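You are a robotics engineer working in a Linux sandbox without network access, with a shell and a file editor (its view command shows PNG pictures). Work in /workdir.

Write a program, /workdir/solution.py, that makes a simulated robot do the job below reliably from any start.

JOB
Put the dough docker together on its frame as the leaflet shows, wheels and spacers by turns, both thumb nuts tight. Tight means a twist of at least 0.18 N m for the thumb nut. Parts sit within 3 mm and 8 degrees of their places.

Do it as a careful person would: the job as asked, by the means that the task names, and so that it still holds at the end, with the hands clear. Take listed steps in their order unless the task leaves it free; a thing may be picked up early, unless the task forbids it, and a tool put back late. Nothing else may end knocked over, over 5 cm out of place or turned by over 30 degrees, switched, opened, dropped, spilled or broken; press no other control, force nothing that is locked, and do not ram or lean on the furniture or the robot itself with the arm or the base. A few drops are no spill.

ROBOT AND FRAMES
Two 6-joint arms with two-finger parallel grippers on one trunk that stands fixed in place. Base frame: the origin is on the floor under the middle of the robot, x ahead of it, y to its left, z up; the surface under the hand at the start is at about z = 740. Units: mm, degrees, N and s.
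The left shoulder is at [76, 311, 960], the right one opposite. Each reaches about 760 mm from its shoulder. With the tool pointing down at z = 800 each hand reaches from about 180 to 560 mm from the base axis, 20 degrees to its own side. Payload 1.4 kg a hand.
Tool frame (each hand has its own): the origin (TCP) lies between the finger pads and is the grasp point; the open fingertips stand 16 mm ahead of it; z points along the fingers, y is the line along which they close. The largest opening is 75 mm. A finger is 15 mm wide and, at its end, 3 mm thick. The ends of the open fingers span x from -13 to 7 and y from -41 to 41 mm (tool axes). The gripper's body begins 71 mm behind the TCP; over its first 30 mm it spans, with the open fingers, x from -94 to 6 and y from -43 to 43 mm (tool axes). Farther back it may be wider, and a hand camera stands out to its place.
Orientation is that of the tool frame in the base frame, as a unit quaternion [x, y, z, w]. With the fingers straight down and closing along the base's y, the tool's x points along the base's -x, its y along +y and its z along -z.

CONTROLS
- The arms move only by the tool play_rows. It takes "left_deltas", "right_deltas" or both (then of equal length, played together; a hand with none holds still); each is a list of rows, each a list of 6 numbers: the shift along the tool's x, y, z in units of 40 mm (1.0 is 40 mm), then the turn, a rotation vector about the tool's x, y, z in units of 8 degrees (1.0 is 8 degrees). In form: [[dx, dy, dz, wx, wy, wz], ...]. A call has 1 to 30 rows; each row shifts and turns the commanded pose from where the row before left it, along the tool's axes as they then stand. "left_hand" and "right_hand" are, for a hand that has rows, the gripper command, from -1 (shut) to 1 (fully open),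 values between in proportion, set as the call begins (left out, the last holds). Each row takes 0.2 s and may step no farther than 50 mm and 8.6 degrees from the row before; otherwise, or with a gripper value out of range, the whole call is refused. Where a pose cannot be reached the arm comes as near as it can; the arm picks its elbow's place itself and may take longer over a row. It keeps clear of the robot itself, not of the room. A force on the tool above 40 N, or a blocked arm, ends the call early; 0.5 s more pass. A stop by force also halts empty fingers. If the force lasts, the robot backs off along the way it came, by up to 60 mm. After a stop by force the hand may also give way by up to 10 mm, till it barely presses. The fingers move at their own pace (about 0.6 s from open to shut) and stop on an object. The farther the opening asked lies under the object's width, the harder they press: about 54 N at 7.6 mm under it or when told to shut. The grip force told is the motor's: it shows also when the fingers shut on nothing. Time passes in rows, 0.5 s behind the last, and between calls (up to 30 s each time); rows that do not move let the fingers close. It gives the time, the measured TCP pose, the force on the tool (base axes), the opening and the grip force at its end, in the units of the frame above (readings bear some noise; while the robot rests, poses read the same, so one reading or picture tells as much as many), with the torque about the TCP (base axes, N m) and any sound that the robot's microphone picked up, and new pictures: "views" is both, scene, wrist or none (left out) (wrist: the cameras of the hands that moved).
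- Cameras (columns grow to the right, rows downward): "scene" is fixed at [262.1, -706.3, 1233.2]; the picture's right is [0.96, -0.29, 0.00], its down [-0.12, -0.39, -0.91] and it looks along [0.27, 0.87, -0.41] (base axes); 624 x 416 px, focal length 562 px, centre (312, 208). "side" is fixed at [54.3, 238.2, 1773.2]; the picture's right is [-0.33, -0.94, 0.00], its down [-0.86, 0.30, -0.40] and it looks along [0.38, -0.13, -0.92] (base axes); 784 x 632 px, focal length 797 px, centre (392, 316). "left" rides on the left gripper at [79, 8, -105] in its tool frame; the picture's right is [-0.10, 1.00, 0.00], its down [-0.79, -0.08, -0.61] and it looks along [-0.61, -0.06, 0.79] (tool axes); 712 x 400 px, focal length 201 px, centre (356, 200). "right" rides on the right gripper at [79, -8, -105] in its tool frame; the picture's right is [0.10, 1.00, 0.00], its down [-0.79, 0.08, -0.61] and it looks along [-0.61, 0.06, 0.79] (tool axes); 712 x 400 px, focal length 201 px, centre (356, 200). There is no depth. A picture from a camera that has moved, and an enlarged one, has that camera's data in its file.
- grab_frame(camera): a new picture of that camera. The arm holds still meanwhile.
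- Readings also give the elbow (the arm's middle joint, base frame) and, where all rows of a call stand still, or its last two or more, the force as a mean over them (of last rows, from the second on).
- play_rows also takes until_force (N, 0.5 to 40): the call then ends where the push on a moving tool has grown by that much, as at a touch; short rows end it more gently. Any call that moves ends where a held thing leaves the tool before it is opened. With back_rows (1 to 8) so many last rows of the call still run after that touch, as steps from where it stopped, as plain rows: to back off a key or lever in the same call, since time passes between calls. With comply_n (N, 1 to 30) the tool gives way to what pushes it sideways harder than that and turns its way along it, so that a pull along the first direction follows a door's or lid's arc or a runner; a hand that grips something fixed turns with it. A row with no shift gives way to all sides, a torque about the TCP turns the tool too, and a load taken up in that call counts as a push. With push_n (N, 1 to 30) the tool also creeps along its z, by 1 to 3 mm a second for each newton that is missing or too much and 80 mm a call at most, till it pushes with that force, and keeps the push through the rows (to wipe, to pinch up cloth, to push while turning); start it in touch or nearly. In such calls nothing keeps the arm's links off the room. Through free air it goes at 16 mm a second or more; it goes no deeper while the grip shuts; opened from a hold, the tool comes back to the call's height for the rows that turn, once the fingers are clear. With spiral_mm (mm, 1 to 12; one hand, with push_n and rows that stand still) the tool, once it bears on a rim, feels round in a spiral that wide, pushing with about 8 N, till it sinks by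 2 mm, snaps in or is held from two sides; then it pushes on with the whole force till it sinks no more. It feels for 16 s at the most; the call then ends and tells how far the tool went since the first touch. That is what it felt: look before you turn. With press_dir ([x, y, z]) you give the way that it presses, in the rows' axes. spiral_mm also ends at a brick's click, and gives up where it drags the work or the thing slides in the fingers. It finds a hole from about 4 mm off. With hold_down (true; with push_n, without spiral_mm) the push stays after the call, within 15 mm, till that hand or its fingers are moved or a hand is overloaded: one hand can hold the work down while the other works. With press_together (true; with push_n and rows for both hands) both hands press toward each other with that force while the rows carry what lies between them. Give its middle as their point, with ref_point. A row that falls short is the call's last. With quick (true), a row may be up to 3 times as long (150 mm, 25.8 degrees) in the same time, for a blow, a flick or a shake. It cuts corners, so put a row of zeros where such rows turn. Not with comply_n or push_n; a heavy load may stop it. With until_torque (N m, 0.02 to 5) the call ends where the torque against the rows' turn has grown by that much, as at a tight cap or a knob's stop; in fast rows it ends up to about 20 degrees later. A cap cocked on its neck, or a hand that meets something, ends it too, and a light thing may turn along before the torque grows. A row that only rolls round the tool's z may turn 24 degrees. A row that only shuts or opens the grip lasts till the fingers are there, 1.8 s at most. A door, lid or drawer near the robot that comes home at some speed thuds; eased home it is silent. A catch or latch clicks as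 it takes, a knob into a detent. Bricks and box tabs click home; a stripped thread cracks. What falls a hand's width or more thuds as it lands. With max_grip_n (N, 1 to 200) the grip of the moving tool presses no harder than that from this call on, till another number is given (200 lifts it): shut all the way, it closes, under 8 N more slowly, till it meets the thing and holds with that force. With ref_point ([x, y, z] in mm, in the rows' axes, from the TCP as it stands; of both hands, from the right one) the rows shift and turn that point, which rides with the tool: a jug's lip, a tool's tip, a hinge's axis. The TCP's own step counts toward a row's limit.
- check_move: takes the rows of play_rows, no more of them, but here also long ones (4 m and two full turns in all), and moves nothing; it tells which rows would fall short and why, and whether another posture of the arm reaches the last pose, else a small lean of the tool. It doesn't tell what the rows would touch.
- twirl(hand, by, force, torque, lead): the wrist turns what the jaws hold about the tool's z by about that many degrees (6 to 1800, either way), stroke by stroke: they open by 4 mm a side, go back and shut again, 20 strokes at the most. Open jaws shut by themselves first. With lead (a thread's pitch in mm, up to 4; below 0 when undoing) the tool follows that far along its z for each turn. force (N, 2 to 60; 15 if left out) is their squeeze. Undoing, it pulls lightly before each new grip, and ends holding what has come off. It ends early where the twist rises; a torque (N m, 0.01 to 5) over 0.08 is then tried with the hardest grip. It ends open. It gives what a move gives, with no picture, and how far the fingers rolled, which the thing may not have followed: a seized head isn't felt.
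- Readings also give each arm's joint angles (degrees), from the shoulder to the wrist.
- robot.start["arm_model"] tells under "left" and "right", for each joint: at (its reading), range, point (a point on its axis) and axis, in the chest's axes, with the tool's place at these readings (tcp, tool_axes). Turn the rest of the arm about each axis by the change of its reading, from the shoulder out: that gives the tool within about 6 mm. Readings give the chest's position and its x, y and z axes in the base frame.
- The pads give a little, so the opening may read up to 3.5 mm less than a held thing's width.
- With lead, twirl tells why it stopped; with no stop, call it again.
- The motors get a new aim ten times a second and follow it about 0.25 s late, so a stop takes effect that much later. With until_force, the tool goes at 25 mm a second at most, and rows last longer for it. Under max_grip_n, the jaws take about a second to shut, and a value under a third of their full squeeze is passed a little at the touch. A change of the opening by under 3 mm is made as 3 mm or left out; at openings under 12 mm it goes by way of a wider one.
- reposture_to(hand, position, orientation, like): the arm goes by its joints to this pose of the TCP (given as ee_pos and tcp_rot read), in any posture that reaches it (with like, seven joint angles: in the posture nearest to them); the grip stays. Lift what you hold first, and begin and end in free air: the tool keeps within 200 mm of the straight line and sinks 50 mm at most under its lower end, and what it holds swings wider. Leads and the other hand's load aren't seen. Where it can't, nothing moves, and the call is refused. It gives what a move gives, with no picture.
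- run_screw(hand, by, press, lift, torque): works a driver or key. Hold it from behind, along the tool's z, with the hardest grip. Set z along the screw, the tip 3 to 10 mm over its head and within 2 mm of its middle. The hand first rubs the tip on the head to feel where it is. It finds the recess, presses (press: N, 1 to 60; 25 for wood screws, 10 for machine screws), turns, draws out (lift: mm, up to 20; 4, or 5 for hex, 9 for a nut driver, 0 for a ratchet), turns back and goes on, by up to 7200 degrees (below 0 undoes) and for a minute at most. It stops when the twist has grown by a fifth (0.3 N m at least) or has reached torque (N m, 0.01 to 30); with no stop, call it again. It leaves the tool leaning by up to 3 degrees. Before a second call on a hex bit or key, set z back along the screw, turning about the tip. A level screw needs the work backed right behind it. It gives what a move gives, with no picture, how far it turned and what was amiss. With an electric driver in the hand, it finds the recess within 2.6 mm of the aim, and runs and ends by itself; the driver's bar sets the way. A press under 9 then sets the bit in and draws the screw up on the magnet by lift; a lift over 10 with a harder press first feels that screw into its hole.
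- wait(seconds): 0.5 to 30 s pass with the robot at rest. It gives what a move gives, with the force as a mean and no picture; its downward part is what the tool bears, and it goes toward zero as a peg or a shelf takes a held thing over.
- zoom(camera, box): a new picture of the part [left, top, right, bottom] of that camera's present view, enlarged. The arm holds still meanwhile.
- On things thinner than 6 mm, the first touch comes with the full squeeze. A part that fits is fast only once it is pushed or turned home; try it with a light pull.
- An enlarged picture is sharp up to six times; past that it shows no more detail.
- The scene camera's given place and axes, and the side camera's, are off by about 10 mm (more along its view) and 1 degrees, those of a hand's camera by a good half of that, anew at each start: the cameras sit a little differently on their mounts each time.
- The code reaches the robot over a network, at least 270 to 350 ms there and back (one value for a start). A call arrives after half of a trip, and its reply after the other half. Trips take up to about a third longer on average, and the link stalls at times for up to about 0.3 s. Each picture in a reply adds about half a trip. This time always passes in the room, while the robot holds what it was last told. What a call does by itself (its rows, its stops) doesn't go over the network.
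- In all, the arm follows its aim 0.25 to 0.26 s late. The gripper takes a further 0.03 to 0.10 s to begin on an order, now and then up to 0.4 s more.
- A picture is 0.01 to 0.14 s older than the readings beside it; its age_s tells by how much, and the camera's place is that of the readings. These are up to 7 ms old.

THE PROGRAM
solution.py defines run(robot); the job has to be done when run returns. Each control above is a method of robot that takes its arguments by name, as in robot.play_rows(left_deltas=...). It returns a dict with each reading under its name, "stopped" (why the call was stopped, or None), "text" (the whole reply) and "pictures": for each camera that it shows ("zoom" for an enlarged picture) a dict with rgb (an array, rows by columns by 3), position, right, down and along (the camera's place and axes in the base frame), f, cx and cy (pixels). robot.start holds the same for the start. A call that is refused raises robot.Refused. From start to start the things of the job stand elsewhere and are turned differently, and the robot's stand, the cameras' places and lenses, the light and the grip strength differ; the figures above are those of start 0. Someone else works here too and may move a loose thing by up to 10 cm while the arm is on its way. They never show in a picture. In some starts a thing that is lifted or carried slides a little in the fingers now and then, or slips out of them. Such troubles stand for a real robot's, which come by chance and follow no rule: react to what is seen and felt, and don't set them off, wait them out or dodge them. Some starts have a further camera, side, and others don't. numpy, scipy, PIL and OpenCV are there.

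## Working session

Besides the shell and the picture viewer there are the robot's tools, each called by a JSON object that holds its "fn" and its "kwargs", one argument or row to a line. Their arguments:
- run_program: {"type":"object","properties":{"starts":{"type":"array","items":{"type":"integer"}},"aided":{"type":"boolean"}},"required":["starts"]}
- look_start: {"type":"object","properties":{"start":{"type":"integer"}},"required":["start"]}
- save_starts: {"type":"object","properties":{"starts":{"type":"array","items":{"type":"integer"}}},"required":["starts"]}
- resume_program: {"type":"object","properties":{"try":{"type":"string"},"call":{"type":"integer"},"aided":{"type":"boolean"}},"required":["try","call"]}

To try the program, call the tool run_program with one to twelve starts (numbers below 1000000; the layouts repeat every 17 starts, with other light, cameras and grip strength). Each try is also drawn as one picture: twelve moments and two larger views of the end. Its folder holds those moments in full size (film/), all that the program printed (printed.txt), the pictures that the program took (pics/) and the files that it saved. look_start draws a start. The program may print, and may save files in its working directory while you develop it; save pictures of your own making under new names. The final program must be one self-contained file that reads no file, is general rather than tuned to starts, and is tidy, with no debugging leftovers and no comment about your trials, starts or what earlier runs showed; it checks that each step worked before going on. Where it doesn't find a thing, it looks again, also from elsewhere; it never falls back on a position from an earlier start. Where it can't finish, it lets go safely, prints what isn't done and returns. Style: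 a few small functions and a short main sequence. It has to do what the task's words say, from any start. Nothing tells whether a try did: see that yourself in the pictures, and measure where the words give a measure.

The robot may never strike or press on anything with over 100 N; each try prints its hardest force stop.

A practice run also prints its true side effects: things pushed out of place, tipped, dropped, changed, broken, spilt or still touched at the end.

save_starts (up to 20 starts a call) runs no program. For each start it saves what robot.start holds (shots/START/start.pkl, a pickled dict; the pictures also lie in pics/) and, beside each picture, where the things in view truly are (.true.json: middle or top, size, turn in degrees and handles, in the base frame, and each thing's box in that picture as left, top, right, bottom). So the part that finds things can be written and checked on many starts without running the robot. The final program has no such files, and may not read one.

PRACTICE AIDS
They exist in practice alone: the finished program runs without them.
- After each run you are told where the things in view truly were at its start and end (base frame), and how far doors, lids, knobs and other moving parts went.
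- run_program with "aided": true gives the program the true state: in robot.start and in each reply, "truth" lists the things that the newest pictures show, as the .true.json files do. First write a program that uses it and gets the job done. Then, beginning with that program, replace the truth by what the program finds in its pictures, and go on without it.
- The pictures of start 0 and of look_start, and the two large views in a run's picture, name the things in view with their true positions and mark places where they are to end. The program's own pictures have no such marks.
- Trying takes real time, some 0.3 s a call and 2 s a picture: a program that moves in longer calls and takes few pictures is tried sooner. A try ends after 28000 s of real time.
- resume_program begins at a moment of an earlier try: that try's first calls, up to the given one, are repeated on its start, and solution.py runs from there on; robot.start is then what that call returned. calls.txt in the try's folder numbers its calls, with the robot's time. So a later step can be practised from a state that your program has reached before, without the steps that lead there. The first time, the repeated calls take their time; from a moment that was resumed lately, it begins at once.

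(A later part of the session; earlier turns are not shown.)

```bash
cd /workdir && cat src/d_arm.py src/e_calib.py
```

```text
# ---------------------------------------------------------------- an arm

JOINTS = [0, 1, 3, 4, 5, 6]
ELBOW_LEAST = 23 * DEG      # the arm is all but straight there
CROSSING = 892.0            # the height above which the hands cross the bench
FRICTION = np.array([0.14, 0.36, 0.16, 0.14, 0.15, 0.16]) * DEG      # how far each joint trails its aim


# Sections of a finger from its tip to its root: place along z, far edge, thickness.
FINGER = [(13.5, -8, 3.2), (-14, -31, 7.6), (-25, -41, 12), (-35, -54, 16.4), (-65, -94, 30)]


def hand_blocks(opening):
    """The fingers and the gripper's body in the tool's axes, as blocks of eight corners."""
    blocks = [corners(pose(p=[-44, 0, -86]), [50, 43, 17]), corners(pose(p=[-44, 0, -170]), [28, 28, 67])]
    for s in (-1, 1):
        cuts = [[(x, s * (opening / 2 + y), z) for x in (far, 5.3) for y in (0, thick)] for z, far, thick in FINGER]
        blocks += [a + b for a, b in zip(cuts, cuts[1:])]
    return np.array(blocks)


@cache
def hand_points(opening):
    """Points all over the hand and its camera, with the margin that each is to keep from things."""
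    blocks = hand_blocks(opening)
    camera = [corners(pose(p=[79, 0, -105]), [13, 21, 13]), corners(pose(p=[25, 0, -112]), [40, 8, 6])]
    points = np.vstack([skin(blocks[0], 12), skin(blocks[1], 22)] + [skin(b, 9) for b in [*blocks[2:], *camera]])
    points = points[np.unique(np.round(points / (5, 3, 5)), axis=0, return_index=True)[1]]
    return points, np.interp(points[:, 2], [-70, -20, 5], [2.5, 0.5, -1.5])


def in_plane(v, out):
    """Vectors in an arm's upright plane, as complex numbers: height + outwards * i."""
    return v[..., 2] + 1j * (v * out).sum(-1)


class Arm:
    """One arm with its camera. Poses are true ones: the readings corrected by the calibration."""

    def __init__(self, robot, side):
        self.robot, self.side = robot, side
        start, model = robot.start, robot.start['arm_model'][side]
        chest = pose(np.array(start['chest axes']).T, start['chest position'])
        self.zero = np.array(model['at'])[JOINTS] * DEG
        self.limits = np.array(model['range'])[JOINTS].T * DEG
        self.limits[0, 2] = ELBOW_LEAST
        self.points = apply(chest, np.array(model['point'])[JOINTS])
        self.axes = unit(np.array(model['axis'])[JOINTS] @ chest[:3, :3].T)
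        self.home = chest @ pose(Rotation.from_matrix(np.array(model['tool_axes']).T).as_matrix(), model['tcp'])
        self.base, self.out = self.points[0] * [1, 1, 0], np.cross(self.axes[1], Z)
        wrist = self.points[4] + (self.points[5] - self.points[4]) @ self.axes[4] * self.axes[4]
        bends = in_plane(np.vstack([self.points[1:4], wrist]) - self.base, self.out)
        self.wrist, self.shoulder, self.links = at(inv(self.home), wrist), bends[0], np.diff(bends)
        self.offsets, self.lead, self.sag = np.zeros((3, 6))
        self.take(start)
        self.target, self.aim = self.angles(self.read_pose), self.read_pose
        self.lens = Picture(start['pictures'][side])
        self.mount = self.nominal_mount = inv(self.read_pose) @ self.lens.read_pose

    def take(self, reply):
        self.read_pose = pose(Rotation.from_quat(reply[self.side + '_tcp_rot']).as_matrix(),
                              reply[self.side + '_ee_pos'])
        self.opening, self.reply = reply[self.side + '_grip_width'], reply

    # kinematics

    def forward(self, q):
        """The tool's pose at these joint angles."""
        T, turns = np.eye(4), rot((q - self.zero)[..., None] * self.axes)
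        for k, point in enumerate(self.points):
            T = T @ pose(turns[..., k, :, :], point - turns[..., k, :, :] @ point)
        return T @ self.home

    def angles(self, goal):
        """The joint angles for tool poses; the arm is stretched out where they are too far away."""
        wrist = at(goal, self.wrist) - self.base
        out = unit(wrist * [1, 1, 0])
        way = np.exp(1j * np.angle(in_plane(goal[..., :3, 2], out)))
        upper, fore, last = abs(self.links)
        span = in_plane(wrist, out) - last * way - self.shoulder
        cos = (upper ** 2 + abs(span) ** 2 - fore ** 2) / (2 * upper * abs(span))
        elbow = upper * span / abs(span) * np.exp(-1j * np.arccos(np.clip(cos, -1, 1)))
        pitches = np.angle(np.stack([elbow, span - elbow, way], -1) / self.links)
        swivel = (bearing(out) - bearing(self.out))[..., None] * self.axes[0, 2]
        arm = rot(swivel * self.axes[0]) @ rot(pitches[..., 2:] * self.axes[1])
        rest = np.swapaxes(arm, -1, -2) @ goal[..., :3, :3] @ self.home[:3, :3].T
        yaw = angle_about(self.axes[4], self.axes[5], rest @ self.axes[5])
        roll = angle_about(self.axes[5], self.axes[4] @ rest, self.axes[4])
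        turns = np.concatenate([swivel, np.diff(pitches, prepend=0), np.stack([yaw, roll], -1)], -1)
        middle = self.limits.mean(0)
        return middle + wrap(self.zero + turns - middle)

    def room(self, goal):
        """How far the joints stay from their limits at these true poses; below zero is out of reach."""
        q = self.angles(goal) - self.offsets
        return np.minimum(q - self.limits[0], self.limits[1] - q).min(-1)

    def azimuth(self, point):
        return bearing(point - self.base)

    @property
    def pose(self):
        return self.forward(self.angles(self.read_pose) + self.offsets)

    @property
    def goal(self):
        return self.forward(self.target + self.offsets)

    @property
    def miss(self):
        return (self.pose - self.goal)[:3, 3]

    # motion

    def command(self, rows, opening=None, **options):
        if opening is not None:
            options[self.side + '_hand'] = float(np.clip(opening / 37.5 - 1, -1, 1))
        self.take(self.robot.play_rows(**{self.side + '_deltas': np.round(rows, 6).tolist()}, **options))
        stopped = self.reply['stopped'] or 'out of reach' in self.reply['text'] and 'out of reach'
        if stopped:
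            self.target, self.aim = self.angles(self.read_pose), self.read_pose
            if 'until_torque' not in options:
                raise Trouble(f'the {self.side} arm was stopped: {stopped}')
        return not stopped

    def play(self, path, free=True, **options):
        """Goes through these true poses, a row each, aiming off for friction and sag; tells whether all ran.

        After a free move, what it fell short by is taken into the sag.
        """
        for first in range(0, len(path), 30):
            aims = [self.aim]
            angles = self.angles(np.asarray(path[first:first + 30])) - self.offsets
            for q in np.clip(angles, self.limits[0] + 2 * DEG, self.limits[1] - 2 * DEG):
                self.lead = np.clip(self.lead + 3 * (q - self.target), -FRICTION, FRICTION)
                self.target, T = q, self.forward(q + self.lead)
                aims.append(pose(rot(self.sag[3:]) @ T[:3, :3], T[:3, 3] + self.sag[:3]))
            aims, self.aim = np.array(aims), aims[-1]
            JOINTLOG(self, self.angles(aims), free)
            if not self.command(twist(inv(aims[:-1]) @ aims[1:]) / np.repeat([40, 8 * DEG], 3), **options):
                return False
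            JOINTLOG(self)
        if free:
            short = np.r_[-self.miss, rotvec(self.goal[:3, :3] @ self.pose[:3, :3].T)]
            most = np.repeat([6, DEG], 3)
            self.sag += np.clip(0.2 * norm(self.miss), 0.3, 0.8) * np.clip(short, -most, most)
        return True

    def move(self, *goals, mm=30, deg=6, **options):
        """Goes straight through the goals, in rows of about that size."""
        path = [self.goal]
        for goal in goals:
            path += list(between(path[-1], goal, mm, deg))
        return self.play(path[1:], **options)

    def settle(self, within=1.0, tries=4):
        """Makes up for what is left of the way."""
        for _ in range(tries):
            if norm(self.miss) > within:
                self.move(self.goal)

    def arc(self, start, goal):
        """Poses along the straight line of the joint angles."""
        a, b = self.angles(start), self.angles(goal)
        return self.forward(np.linspace(a, b, int(2 + abs(b - a).max() / (15 * DEG))))

    def swing(self, goal, **options):
        return self.move(*self.arc(self.goal, goal)[1:], mm=38, deg=7, **options)

    def raised(self, T, by):
        """This much higher, and as much nearer to the robot as the arm's reach demands."""
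        T = shifted(T, max(by, 0) * Z)
        for _ in range(50):
            if self.angles(T)[2] - self.offsets[2] > ELBOW_LEAST + 2 * DEG:
                break
            T = shifted(T, 4 * unit((self.base - T[:3, 3]) * [1, 1, 0]))
        return T

    def travel(self, goal, load=np.zeros((1, 3)), opening=None):
        """Goes up, across above the frame's studs and down to the goal; load is points that ride along."""
        points = np.vstack([hand_points(75)[0], load])

        def clear(T):
            return self.raised(T, CROSSING - apply(T, points)[:, 2].min())

        start = self.goal
        if norm((goal - start)[:2, 3]) < 12 and norm(twist(inv(start) @ goal)[3:]) < 6 * DEG:
            marks = []
        else:
            marks = [self.raised(start, min(40, (clear(start) - start)[2, 3]))]
            marks += [clear(T) for T in self.arc(clear(start), clear(goal))]
        self.move(*marks, goal, mm=36, deg=7, opening=opening)

    def grip(self, opening, rows=3, **options):
        self.command(np.zeros((rows, 6)), opening, **options)

    # seeing

    @property
    def camera(self):
        return self.pose @ self.mount

    def look(self, points=None, with_hand=False):
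        """A picture, enlarged on these points, with the camera's true pose; it waits for the arm to rest."""
        box = np.r_[0, 0, self.lens.size]
        if points is not None:
            pixels = np.clip(self.lens.project(apply(inv(self.camera), points)), 0, self.lens.size)
            size = self.lens.size * np.clip((np.ptp(pixels, axis=0) / self.lens.size).max(), 1 / 6, 1)
            corner = np.clip((pixels.min(0) + pixels.max(0) - size) / 2, 0, self.lens.size - size)
            box = np.r_[corner, corner + size]
        for _ in range(4):
            picture = Picture(self.robot.zoom(camera=self.side, box=box.tolist())['pictures']['zoom'])
            before, self.read_pose = self.read_pose, picture.read_pose @ inv(self.nominal_mount)
            if norm(before[:3, 3] - self.read_pose[:3, 3]) < 1:
                break
        picture.joints, picture.pose = self.angles(self.read_pose), self.camera
        for piece in [] if with_hand else hand_blocks(self.opening):
            picture.hide(apply(inv(self.mount), piece))
        return picture


# ---------------------------------------------------------------- calibration

# Views of the nest: towards it and sideways (mm), height above it, heading and tilt (degrees).
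CALIBRATION_VIEWS = [(-130, 0, 200, 0, 20), (-140, 90, 150, -35, 22), (-150, 0, 80, 0, 18), (-190, 0, 130, 0, 42),
                     (-140, -90, 150, 35, 22), (-80, -40, 170, 0, 24), (-130, 40, 120, 10, 35)]


def sight_nest(arm, nest, doubt):
    """A picture with the nest's pose in it, or None; doubt is how far off it may look (radians)."""
    picture = arm.look(corners(shifted(nest, 10 * Z), np.array([45, 75, 25]) + 150 * doubt))
    T = slide(nest_outline, picture, inv(picture.pose) @ nest, picture.f * doubt)
    for reaches in ((20, 14, 9, 5), (9, 5, 3, 3)):
        T, share, information = fit(nest_outline, picture, T, [30, 30, 30, 0.2, 0.2, 0.2], reaches)
    return (arm, picture, T, information) if share > 0.6 else None


def sight_fingers(arm):
    """The tool's pose in the camera, from the outline of the open fingers; or None."""
    picture = arm.look(apply(arm.pose, [(x, y, z) for y in (-62, 62) for x, z in ((25, 20), (-25, -25))]), True)
    outline, nominal, fits = finger_outline(arm.opening), inv(arm.nominal_mount), []
    for depth in (0, -6, 6, -12, 12):
        T = shifted(nominal, depth * Z)
        T[:3, 3] = slide(lambda eye: outline, picture, T, 0.1 * picture.f)[:3, 3]
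        fits.append(fit(lambda eye: outline, picture, T, np.repeat([8, 0.008], 3), (20, 14, 9, 5, 3, 3)))
    T, share, _ = max(fits, key=lambda result: result[1])
    DBG('fingers', [round(f[1], 2) for f in fits], twist(inv(arm.nominal_mount) @ inv(T))[:3])
    return T if share > 0.7 else None


def adjust(arms, nest, sightings, fingers):
    """Finds the joint offsets, the cameras' mounts and the nest's place that agree best with all views."""
    slack = np.diag(np.repeat([0.7, 0.15 * DEG], 3) ** 2)
    scales = [np.linalg.cholesky(inv(inv(information) + slack)).T for *_, information in sightings]

    def unpack(x):
        place = shifted(nest @ pose(rot(x[2] * Z)), [x[0], x[1], 0])
        return place, {arm: (part[:6], arm.nominal_mount @ untwist(part[6:]))
                       for arm, part in zip(arms, x[3:].reshape(-1, 12))}

    def misfit(x):
        place, own = unpack(x)
        views = [scale @ twist(inv(arm.forward(picture.joints + own[arm][0]) @ own[arm][1] @ T) @ place)
                 for (arm, picture, T, _), scale in zip(sightings, scales)]
        tips = [twist(inv(T) @ inv(own[arm][1])) / np.repeat([0.15, 0.01], 3) for arm, T in fingers]
        return np.concatenate(views + tips + [x / spread])

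    spread = np.r_[50, 50, 0.1, np.tile(np.repeat([0.02, 0.04, 5, 0.01], [1, 5, 3, 3]), len(arms))]
    result = least_squares(misfit, 0 * spread, x_scale=spread, loss='soft_l1', f_scale=2, max_nfev=15)
    place, own = unpack(result.x)
    for arm in arms:
        arm.offsets, arm.mount = own[arm]
    DBG('calib', result.x[:3], [np.degrees(a.offsets) for a in arms], 'rms', result.fun[:6 * len(sightings)].std())
    return place


def calibrate(arms, nest):
    """Looks at the nest from several sides with each arm; returns its exact place."""
    sightings, fingers = [], []
    for arm in arms:
        azimuth = arm.azimuth(nest[:3, 3])
        own = []
        for ahead, aside, up, heading, tilt in CALIBRATION_VIEWS:
            spot = nest[:3, 3] + rot(azimuth * Z) @ [ahead, aside, up]
            arm.swing(pointing(spot, azimuth + heading * DEG, tilt * DEG), opening=75)
            if arm not in dict(fingers) and (T := sight_fingers(arm)) is not None:
                fingers.append((arm, T))
            if sighting := sight_nest(arm, nest, 0.05 if own else 0.17):
                own.append(sighting)
                if len(own) == 1:
                    nest = adjust(arms, nest, sightings + own, fingers)
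        if len(own) < 4 or arm not in dict(fingers):
            raise Trouble(f'the {arm.side} arm could not be calibrated')
        sightings += own
        nest = adjust(arms, nest, sightings, fingers)
        park(arm)
    return nest


def park(arm):
    azimuth = np.sign(arm.base[1]) * 12 * DEG
    arm.travel(pointing(arm.base + rot(azimuth * Z) @ [230, 0, 990], azimuth, 10 * DEG))
```

```bash
cd /workdir && cat src/f_kinds.py src/g_see.py src/h_plan.py
```

```text
# ---------------------------------------------------------------- the kinds of things

PAD = np.array([-1.5, 0, 7])        # the middle of the fingers' pads, in the tool's axes
TILTS = (-28, -15, 0, 15, 25, 32, 38, 43, 47, 51)
ALL_ROUND = range(0, 360, 45)


@dataclass(eq=False)
class Kind:
    name: str
    count: int
    outline: object
    colour: tuple               # how much lighter, browner and greener than the table it is
    patch: float                # the radius of a patch of this colour
    solids: list
    guesses: np.ndarray         # ways in which it may be found lying at the origin
    turn: tuple                 # how far it may be turned from these, about its own axes
    spins: np.ndarray = None    # turns about its own axes that leave it the same
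    holds: np.ndarray = None    # poses of the tool in its own axes
    rests: np.ndarray = None    # ways in which it may be set down at the origin
    play: np.ndarray = None     # ways in which it may have turned in its seat
    width: float = 0            # between the fingers
    mouth: float = 0            # the height of its hole's lower end
    squeeze: float = 25

    def __post_init__(self):
        self.hull = np.vstack([solid.points() for solid in self.solids])
        self.radius, self.opening = norm(self.hull, axis=1).max(), self.width + 9


@dataclass(eq=False)
class Thing:
    kind: Kind
    pose: np.ndarray
    loose: bool = True

    @property
    def place(self):
        return self.pose[:3, 3]

    @property
    def solids(self):
        return [solid.placed(self.pose) for solid in self.kind.solids]

    @property
    def hull(self):
        return apply(self.pose, self.kind.hull)


def pinches(place, headings, tilts=TILTS):
    """Poses of the tool with a pad on either side of a place, the pads' lowest corners at its height."""
    heading, tilt = (a.ravel() * DEG for a in np.meshgrid(headings, tilts))
    pads = place + np.outer(6.5 * (abs(np.sin(tilt)) + np.cos(tilt)), Z)
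    return pointing(pads, heading, tilt) @ pose(p=-PAD)


def lying(height, yaws=(0,), roll=0):
    """Poses at this height over the origin, rolled about x and then turned about z (degrees)."""
    return pose(rot(np.outer(yaws, DEG * Z)) @ rot(roll * DEG * X), height * Z)


NEST = Kind(
    'frame', 1, nest_outline, (0.2, 0.45, 0), 60, guesses=lying(NEST_HEIGHT, (0, -12, 12)), turn=(0.1, 0.1, 0.2),
    solids=[block(-9.5 * Z, (40, 71, 9.5)), block(-17 * Z, (12, 95, 2)),
            block((0, ROD_Y, 54), (4, 54)), block((0, POST_Y, 54), (4, 4, 54))])
BOARD = Kind(
    'board', 1, board_outline, (0.1, 0.5, 0), 100, guesses=lying(10, (0, -12, 12, -24, 24)), turn=(0.002, 0.002, 0.2),
    solids=[block(-5 * Z, (95, 100, 5)), block((58, -16, 16), (13, 6, 17)), block((55, 70, 9), (4, 4, 9)),
            block((-50, 26, 4), (21, 4, 5)), block((-50, 74, 4), (21, 4, 5))])
LEAFLET = Kind(
    'leaflet', 1, leaflet_outline, (0.5, 0, 0), 100, guesses=lying(0, (0, -6, 6)), turn=(0.003, 0.01, 0.1),
    solids=[block((1, 0, 149), (2, 210, 148)).placed(LEANING), block((150, 0, 20), (110, 210, 20))])
WHEEL = Kind(
    'wheel', 4, wheel_outline, (0.65, 0, 0), 20, [Solid((17, 6)), Solid((27.5, 2.5))],
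    guesses=lying(6, (0, 12, 24)), turn=(0.05, 0.05, 0.3),
    spins=spins(10), holds=pinches(0.5 * Z, (0, -8, 8)), rests=lying(6, (0, 18)), play=spins(30)[:3],
    width=34, mouth=-6)
SPACER = Kind(
    'spacer', 3, spacer_outline, (-0.55, -0.1, 0.45), 10, [Solid((9.5, 6))],
    guesses=np.vstack([lying(6), lying(9.5, range(0, 180, 30), 90)]), turn=(0.08, 0.08, 0.1), spins=spins(24),
    holds=pinches(-4.5 * Z, [0]), rests=np.vstack([lying(6), lying(9.5, ALL_ROUND, 25)]), play=spins(1),
    width=19, mouth=-6)
NUT = Kind(
    'thumb nut', 2, nut_outline, (-1.1, 0, 0), 14, [Solid((14, 5.5)), block(-7.5 * Z, (8, 2))],
    guesses=np.vstack([lying(9.5, (0, 15, 30)), lying(14, ALL_ROUND, 50), lying(14, ALL_ROUND, 90),
                       lying(5.5, (0, 22), 180)]), turn=(0.2, 0.2, 0.3),
    spins=spins(8), holds=pinches(-6.5 * Z, (0, 15, 30)), play=spins(24)[:3], width=28, mouth=-9.5,
    rests=np.vstack([lying(9.5), lying(12, ALL_ROUND[::2], 24), lying(14, ALL_ROUND[::2], 90)]))
PLATE = Kind(
    'side plate', 1, plate_outline, (0.35, 0, 0), 20, [Solid((13, 39, 2.5))],
    guesses=lying(21.5, (0, -15, 15, -30, 30, -50, 50, -70, 70, 90)), turn=(0.03, 0.03, 0.2),
    spins=spins(2), holds=np.vstack([pinches(z * Z, [90], TILTS[2:]) for z in (-7, -2)]),
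    rests=lying(2.5, range(0, 180, 30)), play=spins(120, X)[[0, 1, -1]], width=26, mouth=-2.5, squeeze=40)
HANDLE = Kind(
    'handle', 1, handle_outline, (-0.55, -0.1, 0.5), 26,
    [Solid((9.1, 9.1, 44.5)), Solid((11.3, 55), pose(rot(90 * DEG * Y), 64 * X))],
    guesses=lying(14, range(0, 360, 20), 90) @ pose(p=-35 * X), turn=(0.1, 0.2, 0.1), spins=spins(2, X),
    holds=inv(lying(0, roll=90)) @ np.vstack([
        pinches((62, 0, -8.5), (0, 180), (0, 8, 16, -8, -16, -28, 25, 33, 40, 47)), pinches((0, -27, -7), (-90, 90))]),
    rests=lying(11.3, range(0, 360, 30), 90) @ pose(p=-45 * X), play=spins(1),
    width=22.6, mouth=-44.5, squeeze=45)
PARTS = [HANDLE, WHEEL, SPACER, NUT, PLATE]
ROUND = [WHEEL, SPACER, NUT]

# The leaflet's steps: each part and its seat in the nest's axes.
STEPS = [((WHEEL, SPACER)[k % 2], pose(p=(0, ROD_Y, 9 + 12 * k))) for k in range(7)] + [
    (HANDLE, pose(rot(-90 * DEG * Z), (0, POST_Y, 44.5))), (PLATE, pose(p=91 * Z)),
    (NUT, pose(p=(0, ROD_Y, 102.5))), (NUT, pose(p=(0, POST_Y, 102.5)))]


# ---------------------------------------------------------------- finding and measuring things

# Views of the bench: azimuth towards the arm's own side (degrees), reach and height (mm), tilt (degrees).
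SURVEY_VIEWS = [(-25, 250, 1040, 22), (-12, 430, 1000, 24), (-12, 230, 1030, 0), (14, 330, 1020, 20),
                (-38, 430, 1000, 18), (-20, 480, 1040, 5)]


def view_bench(arm, view):
    azimuth, reach, height, tilt = view
    azimuth *= np.sign(arm.base[1]) * DEG
    arm.travel(pointing(arm.base + rot(azimuth * Z) @ [reach, 0, height], azimuth, tilt * DEG), opening=75)
    return arm.look()


def patches(picture, kind, low, high):
    """Places on the table between two corners that stand out in the kind's colour, the clearest first."""
    step = 3.0
    grid = np.stack(np.meshgrid(*(np.arange(a, b, step) for a, b in zip(low, high)), [TABLE + 12]), -1)[:, :, 0]
    pixels = picture.project(apply(inv(picture.pose), grid))
    seen, colours = picture.shows(pixels), np.log(picture.sample(pixels) + 8) @ np.transpose([LIGHT, WOOD, GREEN])
    table = np.median(colours[seen & (colours[..., 1] <= np.median(colours[seen, 1]))], 0)
    likeness = np.exp(-np.square((colours - table - kind.colour) / (0.55, 0.27, 0.25)).sum(-1))

    def mean(radius):
        total, weight = (ndimage.gaussian_filter(a * seen, radius / step) for a in (likeness, 1.0))
        return total / (weight + 0.05)

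    score = (mean(0.55 * kind.patch) - mean(1.5 * kind.patch)) * seen
    peaks = (score == ndimage.maximum_filter(score, int(2.5 * kind.patch / step))) & (score > 0.1)
    return list(grid[peaks][np.argsort(-score[peaks])] - 12 * Z)


def match(picture, outline, guess, doubt, turn, screens=()):
    """Fits an outline that may lie this far from the guess (mm, radians), behind these solids.

    Returns its pose and the share of it that was found.
    """
    screens = [solid.placed(inv(guess)) for solid in screens if solid.distance(guess[:3, 3]) < 150]

    def model(eye):
        return clear_of(screens, outline(eye), eye, (-90, 0))

    T = inv(picture.pose) @ guess
    if len(model(inv(T)[:3, 3])) < 12:
        return guess, 0.0
    T[:3, 3] = slide(model, picture, T, picture.f * doubt / norm(T[:3, 3]))[:3, 3]
    sigma = np.r_[np.full(3, 0.6 * doubt), np.broadcast_to(turn, 3)]
    T, _, _ = fit(model, picture, T, sigma, (14, 9, 6))
    T, share, _ = fit(model, picture, T, sigma, (5, 3, 3))
    return picture.pose @ T, share


def identify(picture, kind, spot, doubt, screens=(), last=None):
    """The pose of a thing that lies near a spot as it last did or in one of its usual ways; or None."""
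    best, most = None, 0.7 if kind is PLATE else 0.58
    for guess in [last] * (last is not None) + list(shifted(kind.guesses, spot)):
        T, share = match(picture, kind.outline, guess, doubt, kind.turn, screens)
        if share > most + 0.02 and -25 < apply(T, kind.hull)[:, 2].min() - TABLE < 45:
            best, most = T, share
        if most > 0.82:
            break
    if best is not None and kind in (WHEEL, SPACER, PLATE) and best[2, 2] < -0.3:
        best = best @ spins(2, X)[1]
    DBG('  identify', kind.name, spot[:2], most, None if best is None else best[:3, 3])
    SHOW(picture, best, kind.outline, 'id_' + kind.name[:5])
    return best


def close_up(arm, kind, T, doubt):
    return arm.look(np.vstack([apply(shifted(T, d), kind.hull) for d in corners(np.eye(4), (doubt + 3,) * 3)]))


def measure(arm, kind, T, doubt=4, screens=(), turns=spins(1)):
    """The pose of a thing that is close to where it is expected, in one of these turns."""
    picture = close_up(arm, kind, T, doubt)
    fits = [match(picture, lambda eye: toneless(kind.outline(eye)), guess, doubt, (0.04, 0.04, 0.06), screens)
            for guess in T @ turns]
    seen, share = max(fits, key=lambda result: result[1])
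    DBG('  measure', kind.name, share, (seen - T)[:3, 3], np.degrees(twist(inv(T) @ seen)[3:]))
    SHOW(picture, seen, kind.outline, 'm_' + kind.name[:5])
    if share < 0.58:
        raise Trouble(f'the {kind.name} is not where it should be')
    return seen


def find_nest(arms):
    for view in SURVEY_VIEWS:
        for arm in arms:
            for spot in patches(view_bench(arm, view), NEST, (250, -350), (750, 350))[:3]:
                picture = arm.look(corners(pose(p=spot), (90, 130, 40)))
                if (T := identify(picture, NEST, spot, 50)) is not None:
                    return pose(rot(bearing(T[:3, 0]) * Z), [*T[:2, 3], TABLE + NEST_HEIGHT])
            park(arm)
    raise Trouble('the frame was not found')


class Bench:
    """What is known of the things on the table."""

    def __init__(self, arms, nest):
        self.arms, self.nest, self.things = arms, nest, [Thing(NEST, nest, loose=False)]
        self.low, self.high = (225, nest[1, 3] - 295), nest[:2, 3] + (280, 510)
        self.bounds = [block(at(nest, (0, -710, 0)), (600, 400, 12)), block(at(nest, (0, 745, 0)), (600, 200, 600)),
                       block((0, 0, 500), (186, 700, 358))]       # the next job's tray, the wall, the robot
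        self.busy = self.load = None        # the arm at work, and what it holds
        self.failed = []                    # poses of the tool that did no good

    def of(self, kind):
        return [thing for thing in self.things if thing.kind is kind]

    def loose(self, kind):
        return [thing for thing in self.of(kind) if thing.loose]

    def solids(self, but=None):
        return self.bounds + [solid for thing in self.things if thing is not but for solid in thing.solids]

    def screens(self, but=None):
        """The solids that may stand in the way of a view."""
        return [solid for thing in self.things if thing is not but and thing.kind is not BOARD
                for solid in thing.solids]

    def use(self, arm):
        """Gets the other arm out of the way."""
        if self.busy not in (None, arm):
            park(self.busy)
        self.busy = arm

    def grounded(self, kind, T, way=Z, most=7):
        """The pose moved along the way, by the small error that would leave a thing in the air or in the table."""
        hull = apply(T, kind.hull)
        board = [solid for thing in self.of(BOARD) for solid in thing.solids if kind in PARTS]
        gap = min(hull[:, 2].min() - TABLE, clearance(board, hull))
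        return shifted(T, -np.clip(gap, -most, most) * way / way[2])

    def candidates(self, picture, kind):
        """Where a thing of this kind may lie, and how far from there."""
        if kind is LEAFLET:
            return [(at(self.nest, (200, 0, -NEST_HEIGHT)), 110)]
        for thing in self.things:
            for solid in thing.solids * (thing.kind is not BOARD):
                picture.hide(apply(inv(picture.pose), solid.points()))
        spots = patches(picture, kind, self.low, self.high)[:kind.count - len(self.of(kind)) + 2]
        return [(spot, 6 + 0.4 * kind.radius) for spot in spots]

    def survey(self, kinds):
        """Looks from one place after another until all things of these kinds are known."""
        for arm, view in [(arm, view) for half in (SURVEY_VIEWS[:3], SURVEY_VIEWS[3:]) for arm in self.arms
                          for view in half]:
            missing = [kind for kind in kinds if len(self.of(kind)) < kind.count]
            if not missing:
                return
            self.use(arm)
            picture = view_bench(arm, view)
            DBG('view', arm.side, view, [k.name for k in missing])
            for kind in missing:
                for spot, doubt in self.candidates(picture, kind):
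                    if len(self.of(kind)) < kind.count:
                        self.inspect(arm, kind, spot, doubt)

    def inspect(self, arm, kind, spot, doubt):
        picture = arm.look(corners(pose(p=spot + 10 * Z), np.array([1, 1, 0.4]) * (kind.radius + doubt)))
        T = identify(picture, kind, spot, doubt, self.screens())
        if T is not None and all(norm(T[:3, 3] - thing.place) > 15 for thing in self.of(kind)):
            T = self.grounded(kind, T, (picture.pose - T)[:3, 3], 15)
            self.things.append(Thing(kind, T, loose=kind in PARTS))

    def revise(self, arm, thing):
        """Looks anew at a thing and its close neighbours, and returns its pose as this arm sees it."""
        picture = close_up(arm, thing.kind, thing.pose, 22)
        seen = identify(picture, thing.kind, thing.place * [1, 1, 0] + TABLE * Z, 22, self.screens(thing), thing.pose)
        if seen is None:
            self.things.remove(thing)
            raise Trouble(f'a {thing.kind.name} is no longer where it was')
        thing.pose = self.grounded(thing.kind, seen)
        for other in self.things:
            if other is not thing and (other.loose or other.kind is BOARD) and clearance(other.solids, thing.hull) < 30:
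                T, share = match(close_up(arm, other.kind, other.pose, 14), other.kind.outline, other.pose, 14,
                                 np.minimum(other.kind.turn, 0.04), self.screens(other))
                DBG('  neighbour', other.kind.name, share, (T - other.pose)[:3, 3])
                if share > 0.5:
                    other.pose = self.grounded(other.kind, T)
        return seen


# ---------------------------------------------------------------- choosing an arm and a hold

DETOUR = 2.5        # what it costs to set a part down on the way and take it anew


@dataclass
class Plan:
    cost: float
    thing: Thing
    arm: Arm
    spin: np.ndarray
    hold: np.ndarray
    rest: np.ndarray        # where the part is set down on the way, or None


def hand_costs(bench, arm, thing, tools, rise=20):
    """How awkward each of these poses of the tool is, and this far above it; infinite where it can't be had."""
    room = np.minimum(arm.room(tools), arm.room(shifted(tools, rise * Z)) + 1.5 * DEG)
    fits = (room > 2 * DEG) & (at(tools, arm.wrist)[..., 1] * np.sign(arm.base[1]) > -140)
    points, margins = hand_points(thing.kind.opening)
    costs = np.full(room.shape, np.inf)
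    for index in np.array_split(np.argwhere(fits), 1 + fits.sum() // 40):
        index = tuple(index.T)
        clouds = apply(tools[index], points)
        near = [solid for solid in bench.solids(thing) if (solid.distance(tools[index][:, :3, 3]) < 260).any()]
        gap = np.minimum(clearance(near, clouds, margins), (clouds[..., 2] - TABLE - margins).min(-1))
        costs[index] = np.where(gap > 0, 8 * DEG / room[index] + 4 / (gap + 0.5), np.inf)
    return costs


def hold_costs(bench, thing, poses):
    """For each arm, pose of the thing on the table, spin and hold."""
    tools = (poses[:, None] @ thing.kind.spins)[:, :, None] @ thing.kind.holds
    return np.array([hand_costs(bench, arm, thing, tools) for arm in bench.arms])


def seat_options(bench, kind, seat, step=12):
    """The part's seat in all the turns that will do, and how far the studs' tips lie above its mouth there."""
    turns = spins(360 // step) if kind in ROUND else kind.spins
    return bench.nest @ seat @ turns, STUD_TOP - seat[2, 3] - kind.mouth


def seat_costs(bench, thing, seat):
    """For each arm and hold. The camera has to see the part's mouth over the stud."""
    kind = thing.kind
    seats, depth = seat_options(bench, kind, seat, 24)
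    gap = max(3, depth - 50) if kind in ROUND else 3
    tools = shifted(seats, gap * Z)[:, None] @ kind.holds
    costs = 2 * np.array([hand_costs(bench, arm, thing, tools, depth - gap + 10).min(0) for arm in bench.arms])
    if kind is HANDLE:
        return np.where((kind.holds[:, 0, 0] < -0.9) & (abs(kind.holds[:, 2, 1]) > 0.9), costs, np.inf)
    tilt = np.arcsin(-kind.holds[:, 2, 0]) / DEG
    return costs + np.square((tilt - 36) / 15) + (kind is PLATE) * (kind.holds[:, 2, 3] > 8)


def open_spots(bench, thing, count=4):
    """Places on the table, well apart, with the most room round them."""
    grid = np.array([(x, y, TABLE) for x in range(300, 471, 20) for y in bench.nest[1, 3] + np.arange(-200, 421, 20)])
    room, spots = np.minimum(clearance(bench.solids(thing), grid[:, None] + 6 * Z), 110), []
    room -= abs(grid[:, 0] - 380) / 10 + abs(grid[:, 1]) / 20
    for _ in range(count):
        spots.append(grid[np.argmax(room)])
        room[norm(grid - spots[-1], axis=1) < 100] = -np.inf
    return np.array(spots)


def detours(bench, thing, seating):
    """For each arm and hold: what it costs to get on by way of the table, and where to set the part down."""
    kind = thing.kind
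    rests = (pose(p=open_spots(bench, thing))[:, None] @ kind.rests).reshape(-1, 4, 4)
    room = clearance(bench.solids(thing), apply(rests, kind.hull))
    rests, room = rests[room > 8], room[room > 8]
    lies = np.array([pose(p=[*T[:2, 3], TABLE - kind.mouth]) if 0.7 < T[2, 2] < 0.99 else T for T in rests])
    put = hold_costs(bench, thing, shifted(rests, 2 * Z)).min(2)
    take, onward = hold_costs(bench, thing, lies).min(2), seating
    for _ in range(2):
        ways = put + ((take + onward[:, None]).min((0, 2)) + DETOUR + 12 / room + (lies != rests).any((1, 2)))[:, None]
        onward = np.minimum(seating, ways.min(1))
    return ways.min(1), rests[ways.argmin(1)]


def plan(bench, thing, seat, aside=False):
    """The best way to take a part, to its seat or, with aside or if that is better, to a rest on the table."""
    kind = thing.kind
    taking = hold_costs(bench, thing, thing.pose[None])[:, 0]
    for tool in bench.failed:
        tools = thing.pose @ kind.spins[:, None] @ kind.holds
        taking += 3 * (norm(twist(inv(tool) @ tools) / np.repeat([25, 20 * DEG], 3), axis=-1) < 1)
    if clearance(bench.solids(thing), thing.hull + 9 * Z) < -2:
        taking += np.inf
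    seating = seat_costs(bench, thing, seat)
    onward, rests = seating + (np.inf if aside else 0), None
    if np.isfinite(taking.min()) and (taking + onward[:, None]).min() > taking.min() + seating.min() + DETOUR + 2:
        by_table, rests = detours(bench, thing, seating)
        direct, onward = onward <= by_table, np.minimum(onward, by_table)
    costs = taking + onward[:, None]
    a, s, h = np.unravel_index(np.argmin(costs), costs.shape)
    rest = None if rests is None or direct[a, h] else rests[a, h]
    return Plan(costs[a, s, h], thing, bench.arms[a], kind.spins[s], kind.holds[h], rest)
```

```bash
cd /workdir && cat src/i_work.py src/j_nut.py
```

```text
# ---------------------------------------------------------------- taking a part and setting it down

class Load:
    """A part between an arm's fingers; making one shuts them on it."""

    def __init__(self, bench, arm, thing, T):
        self.bench, self.arm, self.thing, self.kind = bench, arm, thing, thing.kind
        self.origin, self.held, bench.load = arm.goal, inv(arm.pose) @ T, self
        arm.grip(0, 6, max_grip_n=self.kind.squeeze)

    @property
    def pose(self):
        return self.arm.pose @ self.held

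    @property
    def gripped(self):
        return -6 < self.arm.opening - self.kind.width < 2.5

    def tool(self, T):
        return T @ inv(self.held)

    def check(self, doubt=4):
        """Sees how the part lies in the fingers."""
        if not self.gripped:
            raise Trouble(f'the {self.kind.name} is not in the fingers')
        seen = measure(self.arm, self.kind, self.pose, doubt, self.bench.screens(self.thing))
        self.held = inv(self.arm.pose) @ seen

    def carry(self, T):
        self.arm.travel(self.tool(T), apply(self.held, self.kind.hull))
        self.check(8)

    def release(self):
        self.thing.pose, self.bench.load = self.pose, None
        self.arm.grip(self.kind.opening)


def choose(bench, kind, seat):
    """The plan for the handiest part of a kind, or for shifting the handle if that covers the parts."""
    if not bench.loose(kind):
        bench.survey([kind])
    plans = [plan(bench, thing, seat) for thing in bench.loose(kind)]
    if not any(p.cost < np.inf for p in plans):
        plans = [plan(bench, thing, dict(STEPS)[HANDLE], aside=True) for thing in bench.loose(HANDLE)]
    if not any(p.cost < np.inf for p in plans):
        raise Trouble(f'no {kind.name} was found where a hand can take it')
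    return min(plans, key=lambda p: p.cost)


def approach(bench, way):
    """Brings the hand over a part; returns where it sees the part, or None if the plan no longer suits."""
    arm, thing, planned = way.arm, way.thing, way.thing.pose @ way.spin
    bench.use(arm)
    arm.travel(arm.raised(planned @ way.hold, 45), opening=thing.kind.opening)
    seen = bench.revise(arm, thing)
    turns = norm(twist(inv(planned) @ seen @ thing.kind.spins)[:, 3:], axis=1)
    spin = thing.kind.spins[np.argmin(turns)]
    cost = hand_costs(bench, arm, thing, (thing.pose @ spin @ way.hold)[None])[0]
    DBG('  approach', (seen - planned)[:3, 3], np.degrees(turns.min()), 'cost', cost)
    return seen @ spin if turns.min() < 12 * DEG and cost < way.cost + 1.5 else None


def take(bench, way, seen):
    arm, thing, kind = way.arm, way.thing, way.thing.kind
    arm.move(shifted(seen @ way.hold, 22 * Z), mm=15)
    arm.move(shifted(seen @ way.hold, 12 * Z), mm=5)
    seen = measure(arm, kind, seen, 5, bench.screens(thing))
    arm.move(seen @ way.hold, mm=3)
    arm.settle(1.5, 2)
    DBG('  at hold', arm.miss)
    bench.failed.append(arm.goal)
    load = Load(bench, arm, thing, seen)
    DBG('  width', arm.opening)
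    if not load.gripped:
        raise Trouble(f'the fingers missed the {kind.name}')
    arm.move(arm.raised(arm.goal, 35), mm=12)
    load.check(6)
    bench.failed.pop()
    return load


def set_down(bench, load, rest):
    arm, rests = load.arm, rest @ load.kind.spins
    costs = hand_costs(bench, arm, load.thing, load.tool(shifted(rests, 4 * Z)))
    if costs.min() == np.inf:
        raise Trouble(f'the {load.kind.name} lies badly in the fingers')
    rest = rests[np.argmin(costs)]
    load.carry(shifted(rest, 25 * Z))
    arm.move(load.tool(shifted(rest, -Z)), mm=5, free=False)
    load.release()
    arm.move(arm.raised(arm.goal, 45), mm=12)


def fetch(bench, kind, seat):
    """Gets a part into a hand in such a way that it can be put on the frame."""
    for _ in range(8):
        way = choose(bench, kind, seat)
        DBG('plan', describe(bench, way), 't', way.arm.robot.t)
        if (seen := approach(bench, way)) is not None:
            load = take(bench, way, seen)
            if way.rest is None:
                return load
            set_down(bench, load, way.rest)
    raise Trouble(f'no good hold was had on a {kind.name}')


# ---------------------------------------------------------------- putting a part on the frame

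class Station:
    """An arm at a part's seat. Depths are those of the part's mouth below the stud's tip."""

    def __init__(self, bench, arm, thing, seat):
        self.bench, self.arm, self.thing, self.kind, self.seat = bench, arm, thing, thing.kind, seat
        self.frame = bench.nest         # where this arm sees it
        self.tip = np.r_[seat[:2, 3], STUD_TOP]
        self.full = STUD_TOP - seat[2, 3] - thing.kind.mouth

    def pose(self, depth):
        return self.frame @ shifted(self.seat, (self.full - depth) * Z)

    def landmarks(self, eye):
        """The outline of the frame and of the round parts last put on it, as far as the eye sees them."""
        bench = self.bench
        parts = {thing: inv(bench.nest) @ thing.pose for thing in bench.things
                 if thing.kind in PARTS and not thing.loose}
        marks = sorted((thing for thing in parts if thing.kind in ROUND and thing is not self.thing),
                       key=lambda thing: thing.place[2])[-2:]
        if bench.load:
            parts[self.thing] = inv(self.frame) @ bench.load.pose

        def screens(but=None):
            return [solid.placed(T) for thing, T in parts.items() if thing is not but for solid in thing.kind.solids]

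        rows = [clear_of(screens(), frame_outline(eye), eye, (-150, 0))]
        for mark in marks:
            outline = moved(toneless(mark.kind.outline(at(inv(parts[mark]), eye))), parts[mark])
            rows.append(clear_of(screens(mark) + NEST.solids[2:], outline[::2], eye, (-150, 0)))
        return np.vstack(rows)

    def sight(self, whole=False):
        """Finds the frame, or only its upper part, as the camera now sees it; tells whether it did."""
        height, half, doubt, turn = (50, (45, 75, 65), 12, 0.015) if whole else (90, (10, 35, 25), 3, 0.003)
        picture = self.arm.look(corners(shifted(self.frame, height * Z), half))
        T = inv(picture.pose) @ self.frame
        outline = self.landmarks(inv(T)[:3, 3])
        outline = outline[picture.shows(picture.project(apply(T, outline[:, :3])))]
        seen, share = match(picture, lambda eye: outline, self.frame, doubt, turn)
        SHOW(picture, seen, lambda eye: outline, 'tips')
        if share > 0.55:
            self.frame = seen
        DBG('  sight', share, at(inv(self.bench.nest) @ seen, self.tip) - self.tip, np.degrees(twist(inv(self.bench.nest) @ seen)[3:]), *(('error', self.error) if self.bench.load else ()), 'miss', self.arm.miss, TRUE_ERROR(self))
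        return share > 0.55

    def arrive(self):
        if not self.sight(whole=True):
            raise Trouble('the frame is not to be seen in its nest')
        self.sight()

    def find(self, depth, doubt=4):
        """How deep the part sits, once it has been let go at about this depth."""
        self.sight()
        turn = rot(bearing(self.thing.pose[:3, 0]) * Z) if self.kind in ROUND else (self.bench.nest @ self.seat)[:3, :3]
        guess = self.frame @ inv(self.bench.nest) @ pose(turn)
        guess[:3, 3] = self.pose(depth)[:3, 3]
        seen = measure(self.arm, self.kind, guess, doubt, self.bench.screens(self.thing), self.kind.play)
        seen = inv(self.frame) @ seen
        off = seen[:3, 3] - self.seat[:3, 3]
        DBG('  found', off, np.degrees(np.arccos(abs(seen[2, 2]))))
        if norm(off[:2]) > 4 or abs(self.full - off[2] - depth) > 3 or abs(seen[2, 2]) < np.cos(7 * DEG):
            raise Trouble(f'the {self.kind.name} does not sit on its stud')
        self.thing.pose = self.bench.nest @ shifted(seen, -off * [1, 1, 0])
        return self.full - off[2]

    def sits(self, depth):
        with suppress(Trouble):
            return self.find(depth, 6) > 0
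        return False


class Descent(Station):
    """The way of a held part down its stud."""

    def __init__(self, bench, load, seat):
        super().__init__(bench, load.arm, load.thing, seat)
        self.load, arm = load, load.arm
        seats = seat_options(bench, load.kind, seat, 6)[0]
        gaps = np.arange(1, max(2, self.full - 30), 8)
        tools = load.tool(shifted(seats, gaps[:, None, None] * Z))
        costs = hand_costs(bench, arm, load.thing, tools) + gaps[:, None] / 12
        costs += np.where(arm.room(load.tool(shifted(seats, (self.full + 12) * Z))) > DEG, 0, np.inf)
        if load.kind in ROUND:
            costs += np.square(wrap(bearing(-tools[..., :3, 0]) - arm.azimuth(seats[0, :3, 3])) / (50 * DEG))
        if costs.min() == np.inf:
            raise Trouble(f'the {load.kind.name} lies badly in the fingers')
        g, s = np.unravel_index(np.argmin(costs), costs.shape)
        self.seat, self.last = inv(bench.nest) @ seats[s], self.full - gaps[g]
        self.goal = THREAD if load.kind is NUT else self.full
        DBG('  descent cost', costs.min(), 'gap', gaps[g], 'heading', np.degrees(bearing(-tools[g, s, :3, 0])))

    @property
    def error(self):
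        """From the stud's tip to the part's mouth, in the frame's axes."""
        return at(inv(self.frame) @ self.load.pose, self.kind.mouth * self.seat[2, :3]) - self.tip

    @property
    def depth(self):
        return -self.error[2]

    def go(self, depth, aside=np.zeros(3), **options):
        self.arm.move(self.load.tool(shifted(self.pose(depth), aside)), **options)

    def push(self, depth, aside=np.zeros(3)):
        """Goes on down from where the part truly is."""
        self.arm.move(shifted(self.arm.goal, aside - min(depth - self.depth, 12) * Z), mm=1.5, free=False)

    def look(self):
        self.load.check()
        return self.sight()

    def peck(self):
        """Tries the part on the stud's tip; tells whether it went on."""
        self.push(5.5, -self.error * [0.5, 0.5, 0])
        if abs(self.depth) > 1 and self.depth < 3.5:
            self.push(5)
        DBG('  peck', self.error)
        if self.depth > 1.5 and (self.depth < 4.5 or self.kind is NUT):
            with suppress(Trouble):
                self.look()
        return self.depth > 2

    def enter(self):
        """Lines the part up over the stud, again and again until it goes on."""
        self.load.carry(self.pose(-16))
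        self.arrive()
        for _ in range(30):
            self.go(-12, mm=5, free=False)
            self.go(-4, mm=3)
            if self.look() and norm(self.error[:2]) < 1.2 and self.peck():
                return
        raise Trouble(f'the {self.kind.name} would not go on its stud')

    def ease(self, shoulder, tries):
        """Feels its way over a shoulder of the stud; tells whether it got past."""
        for k in range(tries):
            aside = 0.3 * np.sqrt(k % 12) * rot(2.4 * k * Z) @ X
            if k:
                self.go(shoulder - 6, aside, mm=4, free=False)
                if k % 6 == 1:
                    self.look()
            if self.depth < shoulder - 4:
                self.go(shoulder - 2, aside, mm=2, free=False)
            before = self.error
            self.push(shoulder + 4.5)
            DBG('  lower', shoulder, k, before, self.error, self.arm.reply[self.arm.side + '_ft_force'])
            if self.depth > shoulder + 1.5:
                return True
        return False

    def lower(self):
        """Lets the part down as far as the hand can go."""
        tries = 4 if self.kind in ROUND else 20
        if not all(self.ease(shoulder, tries) for shoulder in (13, 19)[:1 + (self.kind is HANDLE)]):
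            return
        for depth in np.linspace(self.depth, self.last, int(2 + abs(self.last - self.depth) / 15))[1:]:
            self.go(depth, mm=4, free=False)
            DBG('  down', depth, self.error, self.arm.reply[self.arm.side + '_ft_force'])
            if self.depth < depth - 6:
                return

    def let_go(self):
        """Lowers and releases the part, anew if it stays caught on the way; tells whether it is seen at its goal."""
        bench, thing = self.bench, self.thing
        for _ in range(4):
            if self.kind is not NUT:
                with suppress(Trouble):
                    self.lower()
            held = self.depth
            self.load.release()
            thing.pose, thing.loose = bench.nest @ inv(self.frame) @ thing.pose, False
            if self.sits(self.goal):
                return True
            if self.kind is NUT or not self.sits(held):
                break
            DBG('  CAUGHT', held)
            self.load = Load(bench, self.arm, thing, self.frame @ inv(bench.nest) @ thing.pose)
        return False

    def leave(self):
        """One finger is under the handle's grip, so there the hand draws back instead of rising."""
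        self.arm.move(shifted(self.arm.goal, -40 * self.arm.goal[:3, 2] if self.kind is HANDLE else 30 * Z), mm=10)


def put_on(bench, kind, seat):
    """Puts a part of this kind in its seat, or a nut on its thread, and returns it."""
    descent = Descent(bench, fetch(bench, kind, seat), seat)
    descent.enter()
    seated = descent.let_go()
    descent.leave()
    if not seated and not descent.sits(descent.goal):
        bench.things.remove(descent.thing)
        raise Trouble(f'the {kind.name} is not to be seen in its place')
    DBG('SEATED', kind.name, 't', descent.arm.robot.t)
    return descent.thing


def recover(bench):
    """Puts back what the hand holds, forgets where a lost part was, and lifts the hand."""
    arm, load = bench.busy, bench.load
    if load and load.gripped and load.thing.loose:
        with suppress(Trouble):
            arm.travel(shifted(load.origin, 2 * Z), apply(load.held, load.kind.hull))
    if load:
        if not load.gripped and load.thing.loose:
            bench.things.remove(load.thing)
        load.release()
    elif arm.opening < NUT.opening:
        arm.grip(NUT.opening)
    arm.move(arm.raised(arm.goal, 45), mm=12)


def persist(bench, step, *arguments):
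    """Tries a step until it works, within reason."""
    for tries_left in reversed(range(7)):
        try:
            return step(bench, *arguments)
        except Trouble as trouble:
            DBG('TROUBLE', trouble)
            with suppress(Trouble):
                recover(bench)
            if not tries_left:
                raise
# ---------------------------------------------------------------- tightening a nut

STROKE_STEP = 7         # degrees a row
TWIST = 0.3             # N m beyond the joints' friction


class Screwing(Station):
    """A nut is turned down in strokes: fast ones while it is well above the plate, then row by row."""

    def __init__(self, bench, thing, seat):
        sweeps = {arm: self.sweep(bench, arm, thing, seat) for arm in bench.arms}
        arm = max(sweeps, key=lambda arm: len(sweeps[arm]) + 3 * (arm is bench.busy))
        if len(sweeps[arm]) < 6:
            raise Trouble('there is no room to turn the thumb nut')
        super().__init__(bench, arm, thing, seat)
        self.tools, self.idle, self.wary = sweeps[arm], [0.1], False
        self.depth = self.full - (thing.place - at(bench.nest, seat[:3, 3]))[2]

    @staticmethod
    def sweep(bench, arm, thing, seat):
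        """The longest clockwise stroke round a seated nut: poses of the tool in the nest's axes."""
        azimuth, best = (arm.azimuth(thing.place) - bearing(bench.nest[:3, 0])) / DEG, []
        for tilt in (38, 43, 47):
            tools = pinches(seat[:3, 3] - 4.5 * Z, azimuth + STROKE_STEP * np.arange(8, -9, -1), [tilt])
            runs, count = ndimage.label(hand_costs(bench, arm, thing, bench.nest @ tools, 10) < 2.5)
            best = max([best] + [tools[runs == k + 1] for k in range(count)], key=len)
        DBG('  sweep', arm.side, len(best))
        return best

    def path(self, lower=0):
        return self.frame @ shifted(self.tools, (self.full - self.depth - lower) * Z)

    def turn(self, rows, **options):
        """Turns the gripped nut, pressing the frame lightly into its nest; returns the twist beyond friction."""
        ran = self.arm.play(self.path(2)[rows], free=False, **options)
        DBG('   turned', rows[-1], self.arm.opening, self.arm.miss, self.arm.reply[self.arm.side + '_wrist_torque'], self.arm.reply[self.arm.side + '_ft_force'])
        if self.arm.opening < NUT.width - 6:
            raise Trouble('the fingers slipped off the thumb nut')
        self.idle.append(self.arm.reply[self.arm.side + '_wrist_torque'][2])
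        twist = self.idle[-1] - min(np.median(self.idle[:-1]), 0.25)
        self.wary |= not ran or twist > TWIST / 3
        PROBE(self, twist)
        return twist

    def creep(self):
        """A stroke row by row, with a new grip before slipping fingers can roll off; tells whether it ended tight."""
        strained = 0
        for row in range(1, len(self.tools)):
            twist = self.turn([row])
            if twist > 0.55:
                return True
            strained += twist > TWIST / 3
            if strained == 2:
                strained = 0
                self.arm.grip(NUT.opening)
                self.arm.grip(0, 5)
        return False

    def stroke(self):
        """Grips the nut and turns it; unless it is tight then, opens and goes back."""
        arm, count = self.arm, len(self.tools)
        arm.grip(0, 5, max_grip_n=50)
        fast, self.wary = not self.wary and self.depth < self.full - 2.7, False
        if fast:
            self.turn(range(count), until_torque=0.25)
        elif self.creep():
            return True
        row = np.argmin(norm(twist(inv(self.path()) @ arm.pose)[:, 3:], axis=1))
        self.depth += PITCH * STROKE_STEP * row / 360
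        arm.play([arm.goal] * 2 + list(self.path()[row::-1]), opening=NUT.opening + 2)
        return False


def tighten(bench, thing, seat):
    work = Screwing(bench, thing, seat)
    arm = work.arm
    bench.use(arm)
    arm.travel(work.path(-25)[0], opening=NUT.opening + 2)
    work.arrive()
    arm.move(work.path()[0], mm=5)
    for count in range(700 // len(work.tools)):
        if count % 4 == 0:
            arm.settle(1.5, 1)
            work.depth = max(work.find(work.depth), THREAD)
            DBG('  stroke', count, 'depth', work.depth)
        if work.stroke():
            arm.grip(NUT.opening + 2)
            depth = work.find(work.depth)
            DBG('TIGHT', count, work.depth, depth, 't', arm.robot.t)
            return arm.move(arm.raised(arm.goal, 35), mm=10)
    raise Trouble('the thumb nut would not go tight')
```

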